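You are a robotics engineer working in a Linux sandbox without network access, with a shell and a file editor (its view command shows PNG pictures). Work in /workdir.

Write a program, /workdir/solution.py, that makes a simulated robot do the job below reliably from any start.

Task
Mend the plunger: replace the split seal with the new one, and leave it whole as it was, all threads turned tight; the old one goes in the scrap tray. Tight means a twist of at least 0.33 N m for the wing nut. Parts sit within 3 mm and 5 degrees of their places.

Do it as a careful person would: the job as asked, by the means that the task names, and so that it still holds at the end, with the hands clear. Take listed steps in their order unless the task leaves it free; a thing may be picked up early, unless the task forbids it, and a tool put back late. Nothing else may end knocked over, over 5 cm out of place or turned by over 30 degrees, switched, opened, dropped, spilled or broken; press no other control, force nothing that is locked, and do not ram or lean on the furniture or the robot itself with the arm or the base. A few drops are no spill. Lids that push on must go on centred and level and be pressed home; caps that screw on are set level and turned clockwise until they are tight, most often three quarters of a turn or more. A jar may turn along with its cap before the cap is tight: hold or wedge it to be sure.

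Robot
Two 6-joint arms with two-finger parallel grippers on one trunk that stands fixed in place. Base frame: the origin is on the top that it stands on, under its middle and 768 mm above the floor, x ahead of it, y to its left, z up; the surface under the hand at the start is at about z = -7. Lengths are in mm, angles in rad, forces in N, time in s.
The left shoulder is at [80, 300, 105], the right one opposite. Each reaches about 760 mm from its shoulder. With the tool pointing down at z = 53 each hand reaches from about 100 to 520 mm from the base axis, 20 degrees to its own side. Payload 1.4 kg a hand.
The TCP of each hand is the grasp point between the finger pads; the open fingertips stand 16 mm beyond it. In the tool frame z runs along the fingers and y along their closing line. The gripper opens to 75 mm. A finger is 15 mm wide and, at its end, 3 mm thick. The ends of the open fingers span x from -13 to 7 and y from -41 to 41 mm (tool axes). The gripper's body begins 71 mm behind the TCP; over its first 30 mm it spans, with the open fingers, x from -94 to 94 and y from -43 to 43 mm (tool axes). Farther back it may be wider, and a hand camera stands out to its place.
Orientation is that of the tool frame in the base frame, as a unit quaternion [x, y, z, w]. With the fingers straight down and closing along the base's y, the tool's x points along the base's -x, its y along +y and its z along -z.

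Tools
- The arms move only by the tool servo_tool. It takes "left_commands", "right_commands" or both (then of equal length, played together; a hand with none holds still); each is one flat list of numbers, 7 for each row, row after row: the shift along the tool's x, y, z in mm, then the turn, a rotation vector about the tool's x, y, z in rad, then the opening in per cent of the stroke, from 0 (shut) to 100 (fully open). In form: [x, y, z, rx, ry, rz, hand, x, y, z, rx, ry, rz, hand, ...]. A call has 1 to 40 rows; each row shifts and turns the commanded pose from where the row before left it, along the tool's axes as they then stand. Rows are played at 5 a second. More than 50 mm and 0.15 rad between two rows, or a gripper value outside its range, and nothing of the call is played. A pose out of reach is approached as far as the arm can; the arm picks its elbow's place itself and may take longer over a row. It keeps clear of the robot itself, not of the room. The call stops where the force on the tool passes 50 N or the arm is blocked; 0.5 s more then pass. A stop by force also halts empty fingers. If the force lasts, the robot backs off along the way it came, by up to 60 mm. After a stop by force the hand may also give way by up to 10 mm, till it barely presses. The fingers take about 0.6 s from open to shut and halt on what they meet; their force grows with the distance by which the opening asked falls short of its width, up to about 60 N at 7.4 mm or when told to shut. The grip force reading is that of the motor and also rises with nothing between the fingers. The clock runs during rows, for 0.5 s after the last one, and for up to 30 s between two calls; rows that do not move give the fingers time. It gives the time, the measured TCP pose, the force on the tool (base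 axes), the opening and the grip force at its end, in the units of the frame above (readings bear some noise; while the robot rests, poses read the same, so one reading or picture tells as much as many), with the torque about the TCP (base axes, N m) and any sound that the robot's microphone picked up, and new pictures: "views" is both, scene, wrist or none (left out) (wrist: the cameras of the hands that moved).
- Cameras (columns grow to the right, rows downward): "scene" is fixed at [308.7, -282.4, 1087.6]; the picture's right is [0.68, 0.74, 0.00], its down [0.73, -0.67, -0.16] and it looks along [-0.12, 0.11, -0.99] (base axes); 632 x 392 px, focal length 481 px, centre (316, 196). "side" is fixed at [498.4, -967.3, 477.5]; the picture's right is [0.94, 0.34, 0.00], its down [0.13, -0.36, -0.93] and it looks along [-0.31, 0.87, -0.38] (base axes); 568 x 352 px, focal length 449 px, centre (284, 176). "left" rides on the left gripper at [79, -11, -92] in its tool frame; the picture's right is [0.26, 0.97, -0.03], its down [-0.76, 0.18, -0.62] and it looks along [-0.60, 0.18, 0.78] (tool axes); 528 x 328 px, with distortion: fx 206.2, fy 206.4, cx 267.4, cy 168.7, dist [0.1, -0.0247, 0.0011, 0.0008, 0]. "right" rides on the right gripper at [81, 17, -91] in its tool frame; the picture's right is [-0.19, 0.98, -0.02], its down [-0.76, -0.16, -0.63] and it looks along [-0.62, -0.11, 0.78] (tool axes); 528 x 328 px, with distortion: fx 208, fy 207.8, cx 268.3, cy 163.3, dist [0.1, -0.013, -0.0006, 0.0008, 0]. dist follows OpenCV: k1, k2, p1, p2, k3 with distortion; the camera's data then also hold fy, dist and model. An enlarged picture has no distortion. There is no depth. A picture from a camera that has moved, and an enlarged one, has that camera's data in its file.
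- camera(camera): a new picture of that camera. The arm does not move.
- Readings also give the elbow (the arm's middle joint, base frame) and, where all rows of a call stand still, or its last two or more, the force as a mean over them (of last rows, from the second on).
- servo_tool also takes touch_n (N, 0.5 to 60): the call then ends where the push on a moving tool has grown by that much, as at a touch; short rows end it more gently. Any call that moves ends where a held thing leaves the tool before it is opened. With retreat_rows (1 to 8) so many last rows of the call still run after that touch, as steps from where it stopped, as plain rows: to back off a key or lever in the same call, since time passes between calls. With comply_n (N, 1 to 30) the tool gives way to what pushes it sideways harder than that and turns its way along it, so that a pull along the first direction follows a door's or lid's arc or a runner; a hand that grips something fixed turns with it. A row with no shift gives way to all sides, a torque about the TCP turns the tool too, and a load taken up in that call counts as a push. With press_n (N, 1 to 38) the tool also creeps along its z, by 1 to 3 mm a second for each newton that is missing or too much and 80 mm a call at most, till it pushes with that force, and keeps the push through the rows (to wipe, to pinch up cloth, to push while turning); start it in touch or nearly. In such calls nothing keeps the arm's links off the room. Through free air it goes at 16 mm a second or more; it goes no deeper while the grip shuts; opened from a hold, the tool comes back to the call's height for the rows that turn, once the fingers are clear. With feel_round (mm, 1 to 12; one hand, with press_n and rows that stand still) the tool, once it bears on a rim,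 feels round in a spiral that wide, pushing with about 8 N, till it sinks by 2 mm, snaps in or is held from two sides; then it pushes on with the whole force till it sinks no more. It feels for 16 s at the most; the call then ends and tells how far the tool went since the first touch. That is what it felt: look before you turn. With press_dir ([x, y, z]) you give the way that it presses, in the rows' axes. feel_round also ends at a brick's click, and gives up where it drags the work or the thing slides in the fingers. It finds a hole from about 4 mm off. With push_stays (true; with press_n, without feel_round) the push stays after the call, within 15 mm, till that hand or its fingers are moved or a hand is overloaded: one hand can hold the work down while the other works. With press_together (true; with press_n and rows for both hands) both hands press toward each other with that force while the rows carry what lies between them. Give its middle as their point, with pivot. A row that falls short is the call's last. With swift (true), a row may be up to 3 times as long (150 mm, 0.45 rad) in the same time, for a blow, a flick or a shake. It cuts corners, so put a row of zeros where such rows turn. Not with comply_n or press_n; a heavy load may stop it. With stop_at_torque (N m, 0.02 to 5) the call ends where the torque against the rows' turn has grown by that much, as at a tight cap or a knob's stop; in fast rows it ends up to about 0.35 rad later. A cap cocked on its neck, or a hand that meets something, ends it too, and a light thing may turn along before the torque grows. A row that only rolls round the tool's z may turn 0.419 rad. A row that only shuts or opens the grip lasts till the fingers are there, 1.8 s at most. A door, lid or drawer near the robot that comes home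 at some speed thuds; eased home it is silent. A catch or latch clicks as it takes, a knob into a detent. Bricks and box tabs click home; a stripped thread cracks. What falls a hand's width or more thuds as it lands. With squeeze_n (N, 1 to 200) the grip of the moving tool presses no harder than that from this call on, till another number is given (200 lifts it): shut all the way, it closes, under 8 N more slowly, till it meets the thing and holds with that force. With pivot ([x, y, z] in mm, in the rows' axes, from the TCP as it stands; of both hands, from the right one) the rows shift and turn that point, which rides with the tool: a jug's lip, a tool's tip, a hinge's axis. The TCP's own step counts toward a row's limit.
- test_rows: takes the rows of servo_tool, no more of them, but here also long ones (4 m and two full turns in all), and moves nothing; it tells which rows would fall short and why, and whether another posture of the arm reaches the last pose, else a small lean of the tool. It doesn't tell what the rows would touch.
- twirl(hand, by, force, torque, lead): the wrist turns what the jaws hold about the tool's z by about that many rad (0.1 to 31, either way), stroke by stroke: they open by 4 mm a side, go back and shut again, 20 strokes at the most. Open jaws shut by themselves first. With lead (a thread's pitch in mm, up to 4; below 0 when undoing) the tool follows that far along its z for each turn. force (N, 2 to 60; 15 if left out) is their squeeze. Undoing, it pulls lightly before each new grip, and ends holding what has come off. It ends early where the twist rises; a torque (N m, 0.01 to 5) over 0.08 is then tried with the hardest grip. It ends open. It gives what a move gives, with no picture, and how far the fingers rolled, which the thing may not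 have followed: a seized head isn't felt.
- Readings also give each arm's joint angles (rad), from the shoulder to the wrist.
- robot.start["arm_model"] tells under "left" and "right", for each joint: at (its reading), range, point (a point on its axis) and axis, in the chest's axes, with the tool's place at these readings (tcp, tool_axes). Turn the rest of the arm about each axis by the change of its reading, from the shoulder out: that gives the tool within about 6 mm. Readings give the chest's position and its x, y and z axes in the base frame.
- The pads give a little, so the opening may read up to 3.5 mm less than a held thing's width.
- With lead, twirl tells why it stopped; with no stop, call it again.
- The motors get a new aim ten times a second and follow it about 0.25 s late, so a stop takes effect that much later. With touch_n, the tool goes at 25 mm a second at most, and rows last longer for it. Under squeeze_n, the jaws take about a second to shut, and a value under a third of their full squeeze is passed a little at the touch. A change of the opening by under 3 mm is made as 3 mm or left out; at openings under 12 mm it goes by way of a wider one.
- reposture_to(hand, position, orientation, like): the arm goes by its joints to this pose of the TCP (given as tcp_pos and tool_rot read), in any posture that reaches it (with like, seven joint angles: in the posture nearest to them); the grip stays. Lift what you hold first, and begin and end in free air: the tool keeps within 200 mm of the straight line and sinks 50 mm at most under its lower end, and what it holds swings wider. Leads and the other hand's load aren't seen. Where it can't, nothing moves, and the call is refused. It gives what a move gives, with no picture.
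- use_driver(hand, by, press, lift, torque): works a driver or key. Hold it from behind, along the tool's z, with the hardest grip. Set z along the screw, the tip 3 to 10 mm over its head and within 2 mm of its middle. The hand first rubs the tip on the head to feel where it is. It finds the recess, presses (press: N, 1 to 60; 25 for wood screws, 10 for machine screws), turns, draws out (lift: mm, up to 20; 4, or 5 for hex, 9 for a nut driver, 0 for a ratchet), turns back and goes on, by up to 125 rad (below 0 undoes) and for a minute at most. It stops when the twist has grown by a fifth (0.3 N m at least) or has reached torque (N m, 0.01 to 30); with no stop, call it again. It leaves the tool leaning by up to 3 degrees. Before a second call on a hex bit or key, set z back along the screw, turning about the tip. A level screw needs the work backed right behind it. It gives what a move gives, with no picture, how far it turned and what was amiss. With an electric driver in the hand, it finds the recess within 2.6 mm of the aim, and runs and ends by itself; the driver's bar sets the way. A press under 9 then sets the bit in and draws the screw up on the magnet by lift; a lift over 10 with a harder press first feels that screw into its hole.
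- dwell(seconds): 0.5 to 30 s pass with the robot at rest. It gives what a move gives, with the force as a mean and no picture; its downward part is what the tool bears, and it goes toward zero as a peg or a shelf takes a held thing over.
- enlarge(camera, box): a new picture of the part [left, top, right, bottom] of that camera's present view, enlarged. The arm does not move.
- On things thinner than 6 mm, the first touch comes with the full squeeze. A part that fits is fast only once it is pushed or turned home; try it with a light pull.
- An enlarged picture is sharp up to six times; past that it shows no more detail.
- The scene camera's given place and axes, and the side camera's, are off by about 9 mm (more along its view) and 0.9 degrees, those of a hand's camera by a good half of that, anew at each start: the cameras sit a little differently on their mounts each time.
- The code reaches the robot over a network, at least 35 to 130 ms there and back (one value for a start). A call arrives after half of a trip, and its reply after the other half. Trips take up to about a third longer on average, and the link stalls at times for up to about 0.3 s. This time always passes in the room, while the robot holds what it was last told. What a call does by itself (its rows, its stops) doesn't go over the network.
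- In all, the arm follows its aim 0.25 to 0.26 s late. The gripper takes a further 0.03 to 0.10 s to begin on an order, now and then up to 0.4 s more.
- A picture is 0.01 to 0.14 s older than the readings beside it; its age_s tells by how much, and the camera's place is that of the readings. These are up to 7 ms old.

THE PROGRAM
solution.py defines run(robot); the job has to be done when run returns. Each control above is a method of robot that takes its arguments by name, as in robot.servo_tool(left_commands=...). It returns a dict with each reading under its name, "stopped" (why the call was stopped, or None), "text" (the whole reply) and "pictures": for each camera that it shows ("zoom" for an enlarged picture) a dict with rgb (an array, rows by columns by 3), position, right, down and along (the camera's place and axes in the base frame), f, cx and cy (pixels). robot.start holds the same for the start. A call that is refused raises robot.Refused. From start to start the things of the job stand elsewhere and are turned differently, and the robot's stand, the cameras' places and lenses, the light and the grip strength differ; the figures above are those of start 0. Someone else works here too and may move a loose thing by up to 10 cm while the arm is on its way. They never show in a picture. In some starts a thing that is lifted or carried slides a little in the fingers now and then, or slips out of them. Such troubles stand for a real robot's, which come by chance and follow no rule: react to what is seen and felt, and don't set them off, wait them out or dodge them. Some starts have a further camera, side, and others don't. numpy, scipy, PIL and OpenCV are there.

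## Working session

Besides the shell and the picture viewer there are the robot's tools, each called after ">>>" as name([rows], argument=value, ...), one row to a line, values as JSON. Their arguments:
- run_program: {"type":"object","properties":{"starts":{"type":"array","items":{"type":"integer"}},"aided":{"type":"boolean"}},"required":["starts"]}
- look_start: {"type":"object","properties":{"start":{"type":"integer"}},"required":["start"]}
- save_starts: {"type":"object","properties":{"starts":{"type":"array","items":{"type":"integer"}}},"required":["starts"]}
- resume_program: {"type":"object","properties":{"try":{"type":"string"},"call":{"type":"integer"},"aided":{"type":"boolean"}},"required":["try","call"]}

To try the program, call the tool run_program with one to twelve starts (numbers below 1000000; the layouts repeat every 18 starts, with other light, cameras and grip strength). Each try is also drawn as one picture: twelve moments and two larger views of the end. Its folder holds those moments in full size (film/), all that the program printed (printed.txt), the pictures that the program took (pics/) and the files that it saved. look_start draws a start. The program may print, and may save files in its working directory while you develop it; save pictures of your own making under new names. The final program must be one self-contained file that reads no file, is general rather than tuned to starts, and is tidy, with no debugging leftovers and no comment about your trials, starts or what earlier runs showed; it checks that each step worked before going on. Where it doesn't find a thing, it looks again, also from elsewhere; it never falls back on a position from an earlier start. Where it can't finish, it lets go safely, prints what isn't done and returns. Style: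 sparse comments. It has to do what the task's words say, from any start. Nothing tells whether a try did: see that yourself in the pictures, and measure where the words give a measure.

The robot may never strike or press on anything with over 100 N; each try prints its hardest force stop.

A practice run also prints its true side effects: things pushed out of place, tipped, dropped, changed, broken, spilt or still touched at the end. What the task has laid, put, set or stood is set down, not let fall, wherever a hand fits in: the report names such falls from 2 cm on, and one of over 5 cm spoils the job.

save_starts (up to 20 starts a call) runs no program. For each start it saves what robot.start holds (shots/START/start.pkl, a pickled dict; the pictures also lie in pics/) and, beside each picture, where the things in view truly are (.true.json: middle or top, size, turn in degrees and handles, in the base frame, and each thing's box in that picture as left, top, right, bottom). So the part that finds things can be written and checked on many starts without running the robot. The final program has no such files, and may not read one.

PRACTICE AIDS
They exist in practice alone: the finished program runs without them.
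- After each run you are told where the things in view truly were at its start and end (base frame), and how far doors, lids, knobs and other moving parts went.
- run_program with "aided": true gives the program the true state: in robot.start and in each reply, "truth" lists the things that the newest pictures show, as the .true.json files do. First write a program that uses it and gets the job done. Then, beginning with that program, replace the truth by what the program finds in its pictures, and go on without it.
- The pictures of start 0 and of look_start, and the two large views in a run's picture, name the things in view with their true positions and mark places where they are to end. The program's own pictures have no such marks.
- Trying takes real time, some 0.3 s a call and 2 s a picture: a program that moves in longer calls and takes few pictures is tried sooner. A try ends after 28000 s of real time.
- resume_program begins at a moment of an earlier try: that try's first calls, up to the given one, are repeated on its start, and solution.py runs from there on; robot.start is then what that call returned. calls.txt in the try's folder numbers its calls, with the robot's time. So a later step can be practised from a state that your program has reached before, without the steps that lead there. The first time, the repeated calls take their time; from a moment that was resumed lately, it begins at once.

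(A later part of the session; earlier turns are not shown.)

>>> run_program(starts=[4,6,7,8,9,13,14,16,17,47,1,2], aided=true)

```text
start 4: the program ran to its end; ended at 790 s after 428 calls; force stops 0; side effects: none; picture: runs/023_start4/film.png
truly, at the start (base frame, mm): new seal middle [307.0, -172.0, 2.0], turned -49.0 degrees; brass follower middle [207.0, -196.0, 77.0], turned -88.0 degrees; wing nut middle [207.0, -196.0, 99.0], turned -88.0 degrees; split seal middle [207.0, -196.0, 69.0], turned -88.0 degrees; pump scrap top [242.0, -22.0, -3.0], turned -61.0 degrees; leaflet middle [479.0, -216.0, 119.0], turned -90.0 degrees; mosquito coil box middle [565.0, 345.0, 46.0], turned -131.0 degrees; soap box middle [597.0, 208.0, 19.0], turned -129.0 degrees; scrap tray middle [242.0, -22.0, 5.0], turned -61.0 degrees; pump barrel middle [569.0, -591.0, 113.0], turned -98.0 degrees
truly, at the end (base frame, mm): new seal middle [207.0, -196.0, 69.0], turned -86.0 degrees; brass follower middle [207.0, -196.0, 77.0], turned -90.0 degrees; wing nut middle [207.0, -196.0, 99.0], turned -55.0 degrees; split seal middle [241.0, -21.0, 5.0], turned -66.0 degrees; pump scrap top [242.0, -22.0, -3.0], turned -61.0 degrees; mosquito coil box middle [565.0, 345.0, 46.0], turned -131.0 degrees; soap box middle [597.0, 208.0, 19.0], turned -129.0 degrees; leaflet middle [479.0, -216.0, 119.0], turned -90.0 degrees; scrap tray middle [242.0, -22.0, 5.0], turned -61.0 degrees; pump barrel middle [569.0, -591.0, 113.0], turned -98.0 degrees
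The plunger is mended.

start 6: the program ran to its end; ended at 588 s after 351 calls; force stops 0; side effects: none; picture: runs/023_start6/film.png
truly, at the start (base frame, mm): new seal middle [341.0, -170.0, 2.0], turned 161.0 degrees; brass follower middle [239.0, -45.0, 76.0], turned -90.0 degrees; wing nut middle [239.0, -45.0, 100.0], turned -68.0 degrees; split seal middle [239.0, -45.0, 69.0], turned -90.0 degrees; pump scrap top [320.0, 218.0, -2.0], turned -112.0 degrees; scrap tray middle [320.0, 218.0, 6.0], turned -112.0 degrees; leaflet middle [584.0, -58.0, 117.0], turned -111.0 degrees; pump barrel middle [625.0, -525.0, 121.0], turned -97.0 degrees; soap box middle [729.0, 265.0, 11.0], turned -148.0 degrees; mosquito coil box middle [719.0, 430.0, 58.0], turned 0.0 degrees
truly, at the end (base frame, mm): new seal middle [239.0, -45.0, 69.0], turned 158.0 degrees; brass follower middle [239.0, -46.0, 76.0], turned -93.0 degrees; wing nut middle [239.0, -45.0, 98.0], turned 9.0 degrees; split seal middle [321.0, 218.0, 6.0], turned 24.0 degrees; pump scrap top [320.0, 217.0, -2.0], turned -112.0 degrees; scrap tray middle [320.0, 217.0, 6.0], turned -112.0 degrees; leaflet middle [584.0, -58.0, 117.0], turned -111.0 degrees
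The plunger is mended.

start 7: the program ran to its end; ended at 649 s after 365 calls; force stops 0; side effects: none; picture: runs/023_start7/film.png
truly, at the start (base frame, mm): new seal middle [200.0, -369.0, 0.0], turned 62.0 degrees; brass follower middle [201.0, -237.0, 68.0], turned -95.0 degrees; wing nut middle [201.0, -237.0, 90.0], turned 130.0 degrees; split seal middle [201.0, -237.0, 61.0], turned -95.0 degrees; pump scrap top [143.0, -47.0, -4.0], turned -74.0 degrees; leaflet middle [515.0, -340.0, 108.0], turned -110.0 degrees; mosquito coil box middle [706.0, 285.0, 48.0], turned -96.0 degrees; soap box middle [636.0, 110.0, 18.0], turned -67.0 degrees; scrap tray middle [143.0, -47.0, 4.0], turned -74.0 degrees
truly, at the end (base frame, mm): new seal middle [201.0, -237.0, 61.0], turned 105.0 degrees; brass follower middle [201.0, -237.0, 68.0], turned -23.0 degrees; wing nut middle [201.0, -237.0, 88.0], turned 27.0 degrees; split seal middle [145.0, -50.0, 4.0], turned -49.0 degrees; pump scrap top [145.0, -49.0, -4.0], turned -73.0 degrees; scrap tray middle [145.0, -49.0, 4.0], turned -73.0 degrees; mosquito coil box middle [706.0, 285.0, 48.0], turned -96.0 degrees; soap box middle [636.0, 110.0, 18.0], turned -67.0 degrees
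The plunger is mended.

start 8: the program ran to its end; ended at 666 s after 353 calls; force stops 0; side effects: none; picture: runs/023_start8/film.png
truly, at the start (base frame, mm): new seal middle [353.0, 37.0, -1.0], turned 58.0 degrees; brass follower middle [194.0, 238.0, 71.0], turned -87.0 degrees; wing nut middle [194.0, 238.0, 93.0], turned -89.0 degrees; split seal middle [194.0, 238.0, 63.0], turned -87.0 degrees; pump scrap top [92.0, 470.0, -5.0], turned -127.0 degrees; leaflet middle [412.0, 318.0, 107.0], turned -98.0 degrees; pump barrel middle [485.0, -124.0, 110.0], turned -124.0 degrees; scrap tray middle [92.0, 470.0, 2.0], turned -127.0 degrees
truly, at the end (base frame, mm): new seal middle [194.0, 239.0, 63.0], turned 125.0 degrees; brass follower middle [194.0, 239.0, 71.0], turned -30.0 degrees; wing nut middle [194.0, 238.0, 92.0], turned -76.0 degrees; split seal middle [92.0, 469.0, 3.0], turned 127.0 degrees; pump scrap top [92.0, 470.0, -5.0], turned -127.0 degrees; scrap tray middle [92.0, 470.0, 2.0], turned -127.0 degrees; pump barrel middle [485.0, -124.0, 110.0], turned -124.0 degrees; leaflet middle [412.0, 318.0, 107.0], turned -98.0 degrees
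The plunger is mended.

start 9: the program ran to its end; ended at 773 s after 416 calls; force stops 0; side effects: none; picture: runs/023_start9/film.png
truly, at the start (base frame, mm): new seal middle [113.0, -106.0, 8.0], turned 170.0 degrees; brass follower middle [256.0, -82.0, 82.0], turned -89.0 degrees; wing nut middle [256.0, -82.0, 104.0], turned 1.0 degrees; split seal middle [256.0, -82.0, 74.0], turned -89.0 degrees; pump scrap top [312.0, 199.0, 3.0], turned -89.0 degrees; scrap tray middle [312.0, 199.0, 12.0], turned -89.0 degrees; leaflet middle [519.0, 37.0, 138.0], turned -95.0 degrees; soap box middle [692.0, 252.0, 28.0], turned -138.0 degrees; mosquito coil box middle [719.0, 347.0, 65.0], turned -47.0 degrees; pump barrel middle [653.0, -501.0, 122.0], turned -138.0 degrees
truly, at the end (base frame, mm): new seal middle [255.0, -81.0, 74.0], turned 144.0 degrees; brass follower middle [255.0, -82.0, 82.0], turned -95.0 degrees; wing nut middle [256.0, -82.0, 104.0], turned 0.0 degrees; split seal middle [313.0, 201.0, 12.0], turned 31.0 degrees; pump scrap top [312.0, 199.0, 3.0], turned -89.0 degrees; scrap tray middle [312.0, 199.0, 12.0], turned -89.0 degrees; leaflet middle [519.0, 37.0, 138.0], turned -95.0 degrees; mosquito coil box middle [719.0, 347.0, 65.0], turned -47.0 degrees
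The plunger is mended.

start 13: the program ran to its end; ended at 773 s after 431 calls; force stops 0; side effects: none; picture: runs/023_start13/film.png
truly, at the start (base frame, mm): new seal middle [212.0, 9.0, 7.0], turned -5.0 degrees; brass follower middle [235.0, 165.0, 78.0], turned -131.0 degrees; wing nut middle [235.0, 165.0, 101.0], turned 7.0 degrees; split seal middle [235.0, 165.0, 71.0], turned -131.0 degrees; pump scrap top [329.0, 282.0, 3.0], turned -106.0 degrees; scrap tray middle [329.0, 282.0, 11.0], turned -106.0 degrees; leaflet middle [419.0, 50.0, 120.0], turned -129.0 degrees; pump barrel middle [206.0, -398.0, 125.0], turned 134.0 degrees; soap box middle [778.0, 162.0, 42.0], turned -19.0 degrees
truly, at the end (base frame, mm): new seal middle [236.0, 166.0, 71.0], turned 139.0 degrees; brass follower middle [236.0, 166.0, 78.0], turned -145.0 degrees; wing nut middle [235.0, 165.0, 99.0], turned -116.0 degrees; split seal middle [332.0, 283.0, 11.0], turned -97.0 degrees; pump scrap top [329.0, 282.0, 3.0], turned -106.0 degrees; pump barrel middle [206.0, -398.0, 125.0], turned 134.0 degrees; leaflet middle [419.0, 50.0, 120.0], turned -129.0 degrees; scrap tray middle [329.0, 282.0, 11.0], turned -106.0 degrees
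The plunger is mended.

start 14: the program ran to its end; ended at 868 s after 481 calls; force stops 0; side effects: none; picture: runs/023_start14/film.png
truly, at the start (base frame, mm): new seal middle [215.0, -244.0, 3.0], turned -107.0 degrees; brass follower middle [220.0, -67.0, 70.0], turned -96.0 degrees; wing nut middle [220.0, -67.0, 90.0], turned -96.0 degrees; split seal middle [220.0, -67.0, 63.0], turned -96.0 degrees; pump scrap top [158.0, 85.0, -1.0], turned -118.0 degrees; soap box middle [618.0, 258.0, 22.0], turned -52.0 degrees; leaflet middle [534.0, -60.0, 116.0], turned -80.0 degrees; pump barrel middle [464.0, -580.0, 118.0], turned -123.0 degrees; mosquito coil box middle [664.0, 386.0, 13.0], turned -78.0 degrees; scrap tray middle [158.0, 85.0, 6.0], turned -118.0 degrees
truly, at the end (base frame, mm): new seal middle [220.0, -67.0, 63.0], turned -24.0 degrees; brass follower middle [220.0, -67.0, 70.0], turned -100.0 degrees; wing nut middle [220.0, -67.0, 90.0], turned 47.0 degrees; split seal middle [160.0, 83.0, 6.0], turned -151.0 degrees; pump scrap top [158.0, 85.0, -1.0], turned -118.0 degrees; soap box middle [618.0, 258.0, 22.0], turned -52.0 degrees; mosquito coil box middle [664.0, 386.0, 13.0], turned -78.0 degrees; scrap tray middle [158.0, 85.0, 6.0], turned -118.0 degrees; leaflet middle [534.0, -60.0, 116.0], turned -80.0 degrees; pump barrel middle [464.0, -580.0, 118.0], turned -123.0 degrees
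[ WARN:0@545.012] global loadsave.cpp:1063 imwrite_ Unsupported depth image for selected encoder is fallbacked to CV_8U.
The plunger is mended.

start 16: the program ran to its end; ended at 707 s after 396 calls; force stops 0; side effects: none; picture: runs/023_start16/film.png
truly, at the start (base frame, mm): new seal middle [205.0, -226.0, 6.0], turned 170.0 degrees; brass follower middle [265.0, -31.0, 82.0], turned -87.0 degrees; wing nut middle [265.0, -31.0, 105.0], turned 68.0 degrees; split seal middle [265.0, -31.0, 74.0], turned -87.0 degrees; pump scrap top [306.0, 236.0, 2.0], turned -89.0 degrees; scrap tray middle [306.0, 236.0, 11.0], turned -89.0 degrees; soap box middle [714.0, 347.0, 28.0], turned -41.0 degrees; leaflet middle [591.0, 18.0, 132.0], turned -88.0 degrees; pump barrel middle [690.0, -442.0, 140.0], turned 175.0 degrees; mosquito coil box middle [719.0, 523.0, 62.0], turned -46.0 degrees
truly, at the end (base frame, mm): new seal middle [265.0, -32.0, 74.0], turned -100.0 degrees; brass follower middle [265.0, -31.0, 82.0], turned -85.0 degrees; wing nut middle [265.0, -31.0, 104.0], turned 6.0 degrees; split seal middle [310.0, 240.0, 10.0], turned 30.0 degrees; pump scrap top [307.0, 236.0, 2.0], turned -89.0 degrees; scrap tray middle [307.0, 236.0, 11.0], turned -89.0 degrees
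[ WARN:0@416.361] global loadsave.cpp:1063 imwrite_ Unsupported depth image for selected encoder is fallbacked to CV_8U.
The plunger is mended.

start 17: the program ran to its end; ended at 658 s after 401 calls; force stops 0; side effects: none; picture: runs/023_start17/film.png
truly, at the start (base frame, mm): new seal middle [521.0, -282.0, 7.0], turned -89.0 degrees; brass follower middle [407.0, -257.0, 85.0], turned -39.0 degrees; wing nut middle [407.0, -257.0, 110.0], turned -99.0 degrees; split seal middle [407.0, -257.0, 77.0], turned -39.0 degrees; pump scrap top [151.0, -115.0, 3.0], turned -42.0 degrees; soap box middle [365.0, 350.0, 26.0], turned -34.0 degrees; leaflet middle [640.0, -71.0, 130.0], turned -37.0 degrees; scrap tray middle [151.0, -115.0, 11.0], turned -42.0 degrees
truly, at the end (base frame, mm): new seal middle [406.0, -257.0, 77.0], turned 6.0 degrees; brass follower middle [407.0, -257.0, 85.0], turned -37.0 degrees; wing nut middle [407.0, -257.0, 108.0], turned 101.0 degrees; split seal middle [152.0, -114.0, 11.0], turned 19.0 degrees; pump scrap top [151.0, -115.0, 3.0], turned -42.0 degrees; soap box middle [365.0, 350.0, 26.0], turned -34.0 degrees; scrap tray middle [151.0, -115.0, 11.0], turned -42.0 degrees; leaflet middle [640.0, -71.0, 130.0], turned -37.0 degrees
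[ WARN:0@364.556] global loadsave.cpp:1063 imwrite_ Unsupported depth image for selected encoder is fallbacked to CV_8U.
The plunger is mended.

start 47: the program ran to its end; ended at 671 s after 401 calls; force stops 0; side effects: none; picture: runs/023_start47/film.png
truly, at the start (base frame, mm): new seal middle [310.0, 11.0, 5.0], turned 52.0 degrees; brass follower middle [363.0, 106.0, 73.0], turned -180.0 degrees; wing nut middle [363.0, 106.0, 94.0], turned 88.0 degrees; split seal middle [363.0, 106.0, 66.0], turned -180.0 degrees; pump scrap top [597.0, 210.0, 2.0], turned 162.0 degrees; leaflet middle [391.0, -170.0, 112.0], turned 148.0 degrees; scrap tray middle [597.0, 210.0, 10.0], turned 162.0 degrees; pump barrel middle [-134.0, -190.0, 123.0], turned 169.0 degrees
truly, at the end (base frame, mm): new seal middle [363.0, 106.0, 66.0], turned 158.0 degrees; brass follower middle [363.0, 106.0, 73.0], turned -174.0 degrees; wing nut middle [363.0, 106.0, 93.0], turned -108.0 degrees; split seal middle [599.0, 215.0, 9.0], turned -50.0 degrees; pump scrap top [597.0, 210.0, 2.0], turned 162.0 degrees; leaflet middle [411.0, -194.0, 112.0], turned 150.0 degrees; pump barrel middle [-134.0, -190.0, 123.0], turned 169.0 degrees
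The plunger is mended.

start 1: the program ran to its end; ended at 1055 s after 727 calls; force stops 0; side effects: none; picture: runs/023_start1/film.png
truly, at the start (base frame, mm): new seal middle [407.0, -273.0, 7.0], turned 110.0 degrees; brass follower middle [330.0, -204.0, 86.0], turned -49.0 degrees; wing nut middle [330.0, -204.0, 112.0], turned -64.0 degrees; split seal middle [330.0, -204.0, 78.0], turned -49.0 degrees; pump scrap top [152.0, -166.0, 2.0], turned -38.0 degrees; soap box middle [494.0, 360.0, 27.0], turned -69.0 degrees; mosquito coil box middle [311.0, 490.0, 58.0], turned -70.0 degrees; leaflet middle [553.0, -62.0, 131.0], turned -44.0 degrees; scrap tray middle [152.0, -166.0, 11.0], turned -38.0 degrees
truly, at the end (base frame, mm): new seal middle [330.0, -205.0, 78.0], turned -137.0 degrees; brass follower middle [330.0, -204.0, 86.0], turned -50.0 degrees; wing nut middle [330.0, -204.0, 109.0], turned -17.0 degrees; split seal middle [152.0, -167.0, 11.0], turned -58.0 degrees; pump scrap top [152.0, -166.0, 2.0], turned -38.0 degrees; soap box middle [494.0, 360.0, 27.0], turned -69.0 degrees; mosquito coil box middle [311.0, 490.0, 58.0], turned -70.0 degrees; scrap tray middle [152.0, -166.0, 11.0], turned -38.0 degrees; leaflet middle [553.0, -62.0, 131.0], turned -44.0 degrees
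[ WARN:0@852.735] global loadsave.cpp:1063 imwrite_ Unsupported depth image for selected encoder is fallbacked to CV_8U.
The plunger is mended.

start 2: the program ran to its end; ended at 819 s after 451 calls; force stops 0; side effects: none; picture: runs/023_start2/film.png
truly, at the start (base frame, mm): new seal middle [223.0, -180.0, 4.0], turned -10.0 degrees; brass follower middle [212.0, -70.0, 77.0], turned -93.0 degrees; wing nut middle [212.0, -70.0, 99.0], turned -93.0 degrees; split seal middle [212.0, -70.0, 70.0], turned -93.0 degrees; pump scrap top [321.0, -75.0, 0.0], turned -95.0 degrees; pump barrel middle [509.0, -465.0, 140.0], turned -136.0 degrees; leaflet middle [512.0, -70.0, 133.0], turned -94.0 degrees; scrap tray middle [321.0, -75.0, 8.0], turned -95.0 degrees; soap box middle [655.0, 285.0, 24.0], turned -49.0 degrees; mosquito coil box middle [669.0, 434.0, 15.0], turned -56.0 degrees
truly, at the end (base frame, mm): new seal middle [212.0, -70.0, 70.0], turned 135.0 degrees; brass follower middle [213.0, -69.0, 77.0], turned -77.0 degrees; wing nut middle [212.0, -70.0, 99.0], turned 48.0 degrees; split seal middle [323.0, -75.0, 8.0], turned -109.0 degrees; pump scrap top [321.0, -75.0, 0.0], turned -95.0 degrees; scrap tray middle [321.0, -75.0, 8.0], turned -95.0 degrees; soap box middle [655.0, 285.0, 24.0], turned -49.0 degrees; leaflet middle [512.0, -70.0, 133.0], turned -94.0 degrees; mosquito coil box middle [669.0, 434.0, 15.0], turned -56.0 degrees; pump barrel middle [509.0, -465.0, 140.0], turned -136.0 degrees
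The plunger is mended.
```

```bash
cd /workdir && cp -r src /tmp/src_v3 && cp -r src src_v3; for d in runs/023_*; do echo "== $d"; grep -E "TROUBLE|clings 0\.[6-9]|clings 1" $d/log.txt; grep -c "" $d/log.txt >/dev/null; grep -E "heard|left the tool|blocked|out of reach" $d/log.txt | cut -c1-60,150-330; done
```

```text
== runs/023_start1
TROUBLE the new seal cannot be centred
TROUBLE the new seal cannot be centred
TROUBLE the new seal is not on its seat
TROUBLE the new seal is not on its seat
TROUBLE the new seal is not on its seat
TROUBLE the wing nut is not where it should lie
== runs/023_start13
TROUBLE the fingers missed the wing nut
== runs/023_start14
TROUBLE the follower is not where it should lie
== runs/023_start16
TROUBLE the new seal is not where it should lie
== runs/023_start17
TROUBLE the new seal is not where it should lie
== runs/023_start2
== runs/023_start4
== runs/023_start47
TROUBLE the wing nut does not go onto the stud
== runs/023_start6
== runs/023_start7
== runs/023_start8
== runs/023_start9
TROUBLE the follower has slipped
   #147 t=302 rise<take n=74 p=[258.1 -81.1 116.5] roll=-0 e stopped in row 26 (right hand): the held thing left the tool; the commanded pose is now the measured one 
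```

```bash
cd /workdir && grep -v '^   #' runs/023_start1/log.txt | sed -n '/STEP fit the new seal/,/STEP screw/p' | cut -c1-220 | head -150
```

```text
STEP fit the new seal
choose [ 409.62 -271.21   18.42] -46 534 130
travel [ 407.98 -269.77   51.72] 537 27
recognise HandCamera new seal [ 408.88 -269.85    7.21] tilt 0 0.94 0.94 TRUE [407.0, -273.0, 7.0] t0
choose [ 410.65 -271.12   18.26] -42 566 133
held new seal [-1.1 1.5 1.6 | 0.0 0.2 -0.0] tilt 12 0.96 TRUE [407.0, -272.0, 26.0] t0
choose [ 333.68 -200.06  137.3 ] 0 100 15
travel [ 331.6  -200.82  144.61] 292 17
inspect new seal in the hand [-1.2 -0.3 0.2 | 0.2 0.0 0.1] 0.89 0.94 off seat [0.6 1.0 55.9 | 7.1 -4.5 -73.9] tilt 8 TRUE [329.0, -203.0, 133.0] t8
inspect new seal in the hand [-1.2 -0.5 0.5 | 0.0 -0.0 -0.1] 0.88 0.96 off seat [0.6 0.1 48.8 | 5.3 -3.5 -73.8] tilt 6 TRUE [330.0, -204.0, 126.0] t6
inspect new seal in the hand [-1.8 -0.6 0.7 | 0.1 0.1 0.0] 0.91 0.96 off seat [0.8 0.3 49.7 | 5.2 -3.3 -73.5] tilt 6 TRUE [330.0, -204.0, 127.0] t6
inspect new seal in the hand [-1.6 -0.2 0.5 | 0.1 0.0 -0.0] 0.91 0.96 off seat [0.1 0.0 49.6 | 5.2 -3.1 -73.4] tilt 6 TRUE [329.0, -204.0, 127.0] t6
TROUBLE the new seal cannot be centred
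held new seal [-0.0 -0.0 0.0 | -0.0 0.1 -0.0] tilt 12 0.96 TRUE [328.0, -205.0, 149.0] t11
choose [ 333.75 -200.04  137.16] 0 88 15
travel [ 331.67 -200.8   144.46] 166 2
inspect new seal in the hand [-0.8 -0.6 -0.0 | 0.2 -0.1 -0.0] 0.89 0.94 off seat [1.4 0.4 59.3 | 7.6 -5.2 -73.7] tilt 9 TRUE [330.0, -204.0, 136.0] t9
inspect new seal in the hand [-1.6 -0.9 0.5 | 0.0 0.0 -0.1] 0.90 0.96 off seat [1.0 0.4 49.2 | 5.2 -3.6 -73.7] tilt 6 TRUE [330.0, -204.0, 126.0] t6
inspect new seal in the hand [-1.5 -0.8 0.7 | 0.0 -0.0 -0.1] 0.91 0.97 off seat [0.1 -0.0 49.2 | 5.0 -3.3 -73.7] tilt 6 TRUE [329.0, -204.0, 126.0] t6
inspect new seal in the hand [-1.3 -0.8 0.4 | 0.2 -0.0 -0.1] 0.88 0.96 off seat [-0.6 -0.1 49.5 | 5.5 -3.2 -73.8] tilt 6 TRUE [329.0, -204.0, 127.0] t6
TROUBLE the new seal cannot be centred
held new seal [-0.0 -0.0 0.0 | -0.1 0.1 -0.0] tilt 12 0.96 TRUE [329.0, -204.0, 147.0] t11
choose [ 331.88 -198.08  137.18] 44 52 15
travel [ 330.85 -198.46  144.3 ] 237 12
inspect new seal in the hand [-0.2 -1.9 0.6 | 0.1 -0.1 -0.1] 0.93 0.93 off seat [0.6 3.0 59.2 | 2.2 -3.7 -28.8] tilt 4 TRUE [330.0, -201.0, 136.0] t5
inspect new seal in the hand [-0.6 -2.1 0.4 | 0.1 -0.0 -0.1] 0.92 0.94 off seat [0.8 -0.0 49.5 | 1.1 -1.8 -28.9] tilt 2 TRUE [330.0, -204.0, 126.0] t2
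pushed 0.9843169593997061 34.0313563242815 [ 3.1  4.8 20.6]
choose [ 330.45 -201.3   136.07] 45 1 15
travel [ 330.45 -201.3   136.07] 18 3
inspect new seal on the post [0.4 -0.2 -0.2 | 0.2 -0.1 -0.2] 0.86 0.99 off seat [-0.2 -0.9 1.7 | 1.0 -2.5 -0.0] tilt 3 TRUE [330.0, -205.0, 79.0] t3
pushed 0.9120667794982182 10.376103134726463 [1.1 1.2 5.5]
choose [ 330.45 -201.3   136.07] 45 0 15
travel [ 330.45 -201.3   136.07] 12 2
inspect new seal on the post [-0.0 0.3 -0.1 | 0.1 0.1 -0.0] 0.81 0.99 off seat [-0.5 -1.5 2.4 | 0.8 -2.3 -0.0] tilt 2 TRUE [330.0, -205.0, 79.0] t3
pushed 0.9725941145437105 39.07764897875266 [ 0.5  1.9 24.8]
choose [ 330.45 -201.3   136.07] 45 1 15
travel [ 330.45 -201.3   136.07] 12 2
inspect new seal on the post [-0.2 -0.0 -0.3 | 0.1 0.1 -0.1] 0.78 0.91 off seat [-0.3 -0.6 2.0 | 0.8 -3.4 -0.0] tilt 3 TRUE [329.0, -205.0, 80.0] t4
pushed 0.9501416323118121 27.69947108613404 [ 2.4  2.5 19.2]
TROUBLE the new seal is not on its seat
choose [ 330.45 -201.3   136.07] 45 1 15
travel [ 330.45 -201.3   136.07] 18 3
inspect new seal on the post [0.4 -0.4 -0.3 | 0.1 0.0 -0.2] 0.80 0.94 off seat [-0.5 -0.4 2.4 | 0.6 -4.1 -0.0] tilt 4 TRUE [329.0, -205.0, 80.0] t5
pushed -0.9814695251073857 44.168659963811095 [ 2.1  2.2 30.5]
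choose [ 330.45 -201.3   136.07] 45 0 15
travel [ 330.45 -201.3   136.07] 12 2
inspect new seal on the post [0.0 0.0 -0.3 | 0.0 0.0 -0.1] 0.82 0.97 off seat [-0.6 -0.8 3.3 | -0.0 -4.3 -0.0] tilt 4 TRUE [329.0, -205.0, 80.0] t5
pushed -0.752755720265327 43.81521718813826 [ 1.4  1.6 30. ]
choose [ 330.45 -201.3   136.07] 45 1 15
travel [ 330.45 -201.3   136.07] 12 2
inspect new seal on the post [-0.1 0.0 -0.2 | 0.1 0.1 -0.2] 0.80 0.94 off seat [-0.6 -0.8 3.4 | -0.0 -5.0 -0.0] tilt 5 TRUE [329.0, -205.0, 80.0] t6
pushed -0.6253403227895689 43.18928324228463 [ 0.6  0.9 29. ]
choose [ 330.45 -201.3   136.07] 45 0 15
travel [ 330.45 -201.3   136.07] 12 2
inspect new seal on the post [0.3 -0.2 -0.1 | 0.1 0.1 -0.2] 0.85 0.94 off seat [-0.5 -0.8 3.6 | -0.3 -5.4 -0.0] tilt 5 TRUE [329.0, -205.0, 81.0] t7
pushed -1.8181778657578462 42.206638390779275 [ 0.4  1.6 29.7]
TROUBLE the new seal is not on its seat
choose [ 330.45 -201.3   136.07] 45 0 15
travel [ 330.45 -201.3   136.07] 18 3
inspect new seal on the post [0.3 -0.3 -0.1 | 0.1 0.0 -0.2] 0.84 0.96 off seat [-0.6 -1.1 4.1 | -0.9 -5.3 -0.0] tilt 5 TRUE [329.0, -205.0, 81.0] t7
pushed -0.6056337974819996 42.824011493567696 [ 0.8  1.4 30.7]
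choose [ 330.45 -201.3   136.07] 45 0 15
travel [ 330.45 -201.3   136.07] 12 2
inspect new seal on the post [-0.3 -0.7 -0.3 | 0.2 0.2 -0.3] 0.82 0.98 off seat [-0.6 -1.1 4.2 | -1.1 -5.6 -0.0] tilt 5 TRUE [329.0, -205.0, 81.0] t7
pushed 0.05124055463663524 45.17060351465474 [ 0.7  0.8 29. ]
choose [ 330.45 -201.3   136.07] 45 0 15
travel [ 330.45 -201.3   136.07] 12 2
inspect new seal on the post [0.0 -0.2 0.0 | 0.0 0.1 -0.2] 0.83 0.95 off seat [-0.6 -1.1 4.6 | -1.1 -6.0 -0.0] tilt 6 TRUE [329.0, -205.0, 81.0] t8
pushed -0.5406247673768121 42.95673030553726 [ 0.6  1.8 29.9]
choose [ 330.45 -201.3   136.07] 45 0 15
travel [ 330.45 -201.3   136.07] 12 2
inspect new seal on the post [-0.1 -0.3 -0.1 | 0.1 0.1 -0.2] 0.83 0.95 off seat [-0.6 -1.1 4.5 | -1.3 -6.2 -0.0] tilt 6 TRUE [329.0, -204.0, 81.0] t8
pushed -0.9254369022864921 44.24926914947042 [ 0.6  2.  30. ]
TROUBLE the new seal is not on its seat
choose [ 330.45 -201.3   136.07] 45 0 15
travel [ 330.45 -201.3   136.07] 18 3
inspect new seal on the post [-0.2 0.8 -0.3 | 0.1 -0.1 -0.2] 0.87 0.98 off seat [-0.6 -1.2 4.3 | -1.8 -6.1 -0.0] tilt 6 TRUE [329.0, -204.0, 81.0] t8
pushed -0.4458837374910587 44.463540560327274 [-0.2  1.9 29.6]
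choose [ 330.45 -201.3   136.07] 45 0 15
travel [ 330.45 -201.3   136.07] 12 2
inspect new seal on the post [0.1 -0.3 -0.2 | 0.2 0.1 -0.3] 0.83 0.97 off seat [-0.6 -1.0 4.5 | -2.3 -6.3 -0.0] tilt 7 TRUE [329.0, -204.0, 81.0] t8
pushed -0.6192043454250467 43.45074865812984 [ 0.1  1.  29.7]
choose [ 330.45 -201.3   136.07] 45 0 15
travel [ 330.45 -201.3   136.07] 12 2
inspect new seal on the post [0.0 -0.1 -0.1 | 0.1 0.1 -0.1] 0.82 0.97 off seat [-0.6 -1.0 4.6 | -2.8 -6.8 -0.0] tilt 7 TRUE [329.0, -204.0, 81.0] t9
choose [ 330.45 -201.3   136.07] 90 0 15
travel [ 330.45 -201.3   136.07] 54 9
inspect new seal on the post [-0.1 0.0 0.2 | 0.2 0.2 0.2] 0.90 0.97 off seat [-0.1 -0.6 3.7 | -3.1 -7.0 -0.0] tilt 7 TRUE [329.0, -204.0, 81.0] t9
held new seal [1.0 0.0 0.3 | 0.1 -1.4 0.5] tilt 9 0.89 TRUE [329.0, -202.0, 123.0] t9
held new seal [0.0 0.0 -0.0 | 0.0 -0.1 0.1] tilt 9 0.89 TRUE [329.0, -202.0, 138.0] t9
choose [ 331.71 -202.52  138.38] 90 26 15
travel [ 331.19 -202.71  145.44] 146 2
inspect new seal in the hand [-1.1 -1.0 -0.4 | 0.2 0.6 0.0] 0.92 0.89 off seat [0.4 2.0 57.7 | 0.5 -2.5 0.7] tilt 2 TRUE [329.0, -202.0, 134.0] t2
pushed 0.9784196752585501 22.266705842214563 [ 0.9  2.5 16. ]
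choose [ 330.45 -201.3   136.07] 90 1 15
travel [ 330.45 -201.3   136.07] 18 3
inspect new seal on the post [0.0 -0.7 0.2 | 0.1 0.3 -0.0] 0.82 0.99 off seat [-0.0 0.0 -0.0 | -0.0 0.0 -0.0] tilt 0 TRUE [330.0, -205.0, 79.0] t2
STEP put the follower back
choose [214.31 -30.8   32.03] 3 47 165
travel [214.15 -30.75  63.37] 180 22
recognise HandCamera follower [215.1  -30.97  13.9 ] tilt 1 0.81 0.81 TRUE [214.0, -34.0, 11.0] t0
choose [215.31 -31.06  31.82] 0 50 165
held follower [-0.2 0.1 0.2 | -0.2 0.2 0.0] tilt 0 0.83 TRUE [215.0, -33.0, 31.0] t0
choose [ 329.58 -201.3   148.33] 0 0 15
travel [ 329.58 -201.3   155.33] 306 25
inspect follower in the hand [-0.3 -1.3 0.1 | 0.6 -0.2 0.0] 0.89 0.86 off seat [-1.3 -0.5 50.7 | -0.8 0.2 -0.5] tilt 0 TRUE [328.0, -205.0, 136.0] t1
pushed -0.29762475276153566 19.93800948219389 [ 1.6  1.  11.3]
choose [ 330.45 -201.3   136.07] 0 0 15
travel [ 330.45 -201.3   136.07] 12 2
inspect follower on the post [-0.3 -0.2 0.2 | 0.6 0.1 0.2] 0.88 0.91 off seat [0.0 -0.0 0.4 | 0.0 -0.0 0.0] tilt 1 TRUE [330.0, -204.0, 86.0] t0
STEP screw the wing nut tight
```

```bash
cd /workdir && for d in runs/023_*; do echo "== $d"; grep -v '^   #' $d/log.txt | grep -A3 "^pushed" | grep -E "pushed|inspect" | tail -4 | sed -E 's/([0-9]\.[0-9])[0-9]{4,}/\1/g; s/inspect ([a-z ]+) on the post \[[^]]*\]/\1/' | paste - - | cut -c1-200; done; grep -B12 -A12 "TROUBLE" runs/023_start13/log.txt | cut -c1-230
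```

```text
== runs/023_start1
pushed 0.9 22.2 [ 0.9  2.5 16. ]	new seal 0.82 0.99 off seat [-0.0 0.0 -0.0 | -0.0 0.0 -0.0] tilt 0 TRUE [330.0, -205.0, 79.0] t2
pushed -0.2 19.9 [ 1.6  1.  11.3]	follower 0.88 0.91 off seat [0.0 -0.0 0.4 | 0.0 -0.0 0.0] tilt 1 TRUE [330.0, -204.0, 86.0] t0
== runs/023_start13
pushed -0.0 15.3 [ 1.4 -1.8 11.5]	new seal 0.83 0.96 off seat [-0.0 0.0 -0.7 | 0.0 -0.0 0.0] tilt 0 TRUE [235.0, 166.0, 71.0] t0
pushed -0.4 8.6 [ 2.7 -1.7  7.6]	follower 0.83 0.91 off seat [-0.0 -0.0 -0.2 | 0.0 0.0 0.0] tilt 1 TRUE [236.0, 166.0, 78.0] t0
== runs/023_start14
pushed -0.8 13.9 [0.7 2.2 8.4]	new seal 0.87 0.96 off seat [0.0 -0.0 -1.0 | 0.0 -0.0 -0.0] tilt 0 TRUE [220.0, -67.0, 63.0] t0
pushed -1.6 13.4 [3.2 3.  9.1]	follower 0.91 0.95 off seat [0.0 0.0 -0.7 | -0.0 -0.0 0.0] tilt 0 TRUE [220.0, -67.0, 70.0] t0
== runs/023_start16
pushed -0.9 31.8 [ 0.9  2.1 15.7]	new seal 0.87 0.97 off seat [0.0 -0.0 0.3 | 0.0 -0.0 0.0] tilt 0 TRUE [264.0, -32.0, 75.0] t0
pushed -0.7 7.8 [1.6 1.2 4.6]	follower 0.90 0.86 off seat [0.0 -0.0 0.6 | -0.0 0.0 -0.0] tilt 0 TRUE [264.0, -31.0, 82.0] t0
== runs/023_start17
pushed -0.7 14.7 [ 2.7 -0.4  7.9]	new seal 0.78 0.95 off seat [-0.0 -0.0 -0.5 | 0.0 0.0 0.0] tilt 0 TRUE [406.0, -257.0, 77.0] t0
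pushed -1.1 8.5 [2.4 0.6 3.8]	follower 0.88 0.96 off seat [-0.0 0.0 0.3 | 0.0 -0.0 -0.0] tilt 0 TRUE [407.0, -257.0, 85.0] t0
== runs/023_start2
pushed 0.9 9.2 [1.7 4.5 9.7]	new seal 0.82 0.97 off seat [0.5 -0.6 1.0 | 1.4 0.1 -0.0] tilt 1 TRUE [212.0, -70.0, 70.0] t2
pushed -1.4 7.1 [1.6 2.1 4.7]	follower 0.88 0.88 off seat [0.8 -0.2 0.9 | -0.1 0.5 -0.0] tilt 1 TRUE [213.0, -69.0, 77.0] t0
== runs/023_start4
pushed 0.0 20.4 [ 1.6  1.  20.2]	new seal 0.82 0.99 off seat [-0.0 0.0 -0.7 | 0.0 -0.0 0.0] tilt 0 TRUE [207.0, -197.0, 69.0] t0
pushed -0.5 8.8 [2.6 0.9 9.5]	follower 0.81 0.97 off seat [0.0 0.0 0.5 | -0.0 -0.0 -0.0] tilt 0 TRUE [207.0, -196.0, 77.0] t0
== runs/023_start47
pushed -1.9 13.2 [ 3.8 -1.8  8. ]	new seal 0.85 0.96 off seat [0.0 0.0 1.0 | 0.0 0.0 0.0] tilt 0 TRUE [363.0, 106.0, 67.0] t0
pushed -1.7 7.4 [ 1.7 -2.6  4.6]	follower 0.92 0.93 off seat [-0.0 -0.0 0.4 | 0.0 0.0 -0.0] tilt 0 TRUE [363.0, 106.0, 73.0] t0
== runs/023_start6
pushed 0.6 9.9 [0.9 3.9 7.9]	new seal 0.87 0.95 off seat [-0.0 0.0 1.3 | 0.0 -0.0 -0.0] tilt 0 TRUE [239.0, -45.0, 69.0] t1
pushed -1.0 14.2 [2.4 2.6 7.7]	follower 0.85 0.87 off seat [-0.0 0.0 0.8 | -0.0 0.0 0.0] tilt 0 TRUE [239.0, -46.0, 76.0] t0
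== runs/023_start7
pushed 0.5 16.0 [ 2.   1.6 16.4]	new seal 0.87 0.93 off seat [-0.0 0.0 -0.8 | 0.0 -0.0 0.0] tilt 0 TRUE [201.0, -237.0, 61.0] t0
pushed -0.5 8.0 [ 2.5 -0.5  9.6]	follower 0.84 0.95 off seat [-0.0 0.0 1.0 | -0.0 0.0 0.0] tilt 0 TRUE [202.0, -237.0, 68.0] t1
== runs/023_start8
pushed -0.9 14.0 [-0.9 -3.9 16.4]	new seal 0.80 0.94 off seat [0.0 -0.0 -0.6 | 0.0 -0.0 -0.0] tilt 1 TRUE [194.0, 239.0, 64.0] t0
pushed -0.4 8.6 [ 2.1 -1.3  7.7]	follower 0.86 0.96 off seat [-0.0 -0.0 -0.3 | 0.0 0.0 0.0] tilt 0 TRUE [194.0, 239.0, 71.0] t0
== runs/023_start9
pushed 0.1 20.4 [ 1.5  2.6 13.2]	new seal 0.86 0.97 off seat [0.0 0.0 -0.2 | -0.0 -0.0 0.0] tilt 0 TRUE [255.0, -82.0, 75.0] t1
pushed 0.0 8.8 [1.5 2.7 6. ]	follower 0.88 0.85 off seat [-0.0 0.0 0.9 | -0.0 0.0 0.0] tilt 0 TRUE [256.0, -81.0, 82.0] t0
   #389 t=717 twist<tighten n=1 p=[235.3 167.1 107.2] roll=-96 err=[-0.1 -0.4 2.5 | -0.4 -0.3 3.1] F=[-1.2 -1.2  2.5] T=[-0.07 -0.05  0.33] w=17.2 g=58.2   
   #390 t=718 twist<tighten n=1 p=[235.4 167.  107.1] roll=-97 err=[-0.0 -0.5 2.4 | -0.4 -0.3 3.0] F=[-3.2  1.9  0.2] T=[-0.23 -0.11  0.23] w=17.2 g=57.8   
   #391 t=718 twist<tighten n=1 p=[235.8 166.8 107. ] roll=-99 err=[0.3 -0.6 2.3 | -0.4 -0.5 3.6] F=[-1.1  0.8  2.3] T=[-0.12  0.07  0.39] w=17.2 g=57.4   
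   #392 t=719 twist<tighten n=1 p=[235.6 167.  107. ] roll=-99 err=[0.2 -0.4 1.3 | -0.4 -0.3 0.7] F=[ 0.   1.6 -0.3] T=[-0.02  0.08  0.01] w=17.2 g=58.0   
   #393 t=720 jaws<let_go n=2 p=[235.8 167.  107.1] roll=-99 err=[0.4 -0.4 1.4 | -0.4 -0.4 0.5] F=[-0.9  1.   0.3] T=[ 0.   -0.01  0.01] w=54.2 g=0.1   
   #394 t=726 twist<grip_nut n=25 p=[235.9 166.8 105.8] roll=81 err=[0.5 -0.6 0.1 | 0.3 -0.1 0.3] F=[ 2.6 -0.9  0.7] T=[-0.04 -0.01 -0.01] w=54.2 g=0.1   
inspect wing nut on the post [-0.4 -0.2 0.5 | -0.4 0.2 0.1] 0.89 0.96 off seat [-0.0 -0.0 -1.5 | 0.0 0.1 15.7] tilt 0 TRUE [235.0, 165.0, 99.0] t0
   #396 t=732 twist<grip_nut n=22 p=[236.9 166.4 104.9] roll=-77 err=[1.5 -1.0 -0.9 | -0.0 -0.1 0.8] F=[ 1.3 -1.3 -0.1] T=[ 0.   -0.01  0.03] w=54.2 g=0.0   
   #397 t=733 settle<grip_nut n=1 p=[236.8 166.4 104.9] roll=-77 err=[1.3 -1.1 -0.9 | 0.1 -0.1 0.8] F=[ 1.1 -0.1  0.1] T=[-0.03 -0.01  0.02] w=54.2 g=0.2   
   #398 t=734 settle<grip_nut n=1 p=[235.2 168.3 106.4] roll=-77 err=[-0.3 0.8 0.6 | -0.1 -0.2 0.4] F=[ 0.9  0.1 -0.4] T=[-0.01  0.    0.02] w=54.2 g=0.1   
   #399 t=734 settle<grip_nut n=1 p=[234.9 168.2 105.9] roll=-78 err=[-0.5 0.8 0.1 | 0.3 -0.1 0.2] F=[-1.3  2.2 -0.7] T=[-0.01  0.    0.02] w=54.2 g=0.1   
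   #400 t=736 jaws<close_on n=2 p=[235.5 167.8 105.7] roll=-77 err=[0.0 0.4 -0.1 | 0.1 -0.4 0.6] F=[ 0.1 -0.6 -0.4] T=[-0.02  0.08  0.21] w=25.6 g=57.7 {'squeeze_n': 60}  
TROUBLE the fingers missed the wing nut
   #401 t=736 recover<attempt n=1 p=[235.6 167.8 105.7] roll=-76 err=[0.0 -0.1 0.0 | -0.1 -0.3 1.0] F=[ 0.4 -0.2  0. ] T=[0.16 0.15 0.24] w=25.4 g=57.8   
   #402 t=738 jaws<recover n=2 p=[235.4 168.  105.4] roll=-77 err=[-0.2 0.1 -0.3 | 0.2 -0.1 0.6] F=[-1.2  0.5 -0.2] T=[ 0.   -0.01  0.04] w=39.4 g=0.0   
   #403 t=740 rise<recover n=11 p=[235.3 168.  149.1] roll=-77 err=[-0.4 0.0 0.3 | 0.2 -0.1 0.0] F=[ 0.7 -0.9  0.3] T=[-0.05 -0.05 -0.01] w=39.4 g=0.1   
   #404 t=741 rise<over_post n=1 p=[235.4 167.5 149.5] roll=-77 err=[-0.5 -0.5 0.7 | 0.2 -0.1 0.0] F=[-0.3  0.4 -0.4] T=[-0.01  0.   -0.03] w=39.4 g=0.0   
choose [235.33 167.35 132.81] 0 0 15
travel [235.33 167.35 132.81] 78 13
   #407 t=745 travel<over_post n=13 p=[233.9 168.2 132.3] roll=-0 err=[-1.5 0.8 -0.5 | 0.4 0.3 -0.4] F=[ 0.4  0.5 -0.7] T=[0.01 0.02 0.  ] w=75.0 g=0.0   
inspect wing nut on the post [0.2 0.5 0.1 | -0.4 0.4 0.0] 0.87 0.94 off seat [-0.0 -0.0 -0.5 | 0.1 0.1 14.2] tilt 1 TRUE [235.0, 165.0, 99.0] t0
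   #409 t=749 twist<grip_nut n=14 p=[236.6 166.1 107.3] roll=101 err=[1.2 -1.4 0.4 | 0.0 -0.2 0.1] F=[ 1.9 -2.   1.2] T=[ 0.01  0.02 -0.02] w=75.0 g=0.1   
inspect wing nut on the post [0.3 0.0 0.1 | -0.6 -0.0 0.1] 0.85 0.86 off seat [0.0 -0.0 -1.6 | -0.0 0.2 15.1] tilt 1 TRUE [235.0, 165.0, 99.0] t0
   #411 t=752 settle<grip_nut n=1 p=[235.9 166.4 106.6] roll=102 err=[0.3 -1.2 0.7 | 0.0 -0.2 -0.2] F=[ 0.2 -0.8 -1.2] T=[ 0.02 -0.02  0.02] w=75.0 g=0.0   
   #412 t=752 settle<grip_nut n=1 p=[235.8 166.7 105.6] roll=102 err=[0.1 -0.9 -0.4 | 0.0 0.0 0.0] F=[ 1.2 -1.1  1. ] T=[ 0.01 -0.02 -0.01] w=75.0 g=0.1   
```

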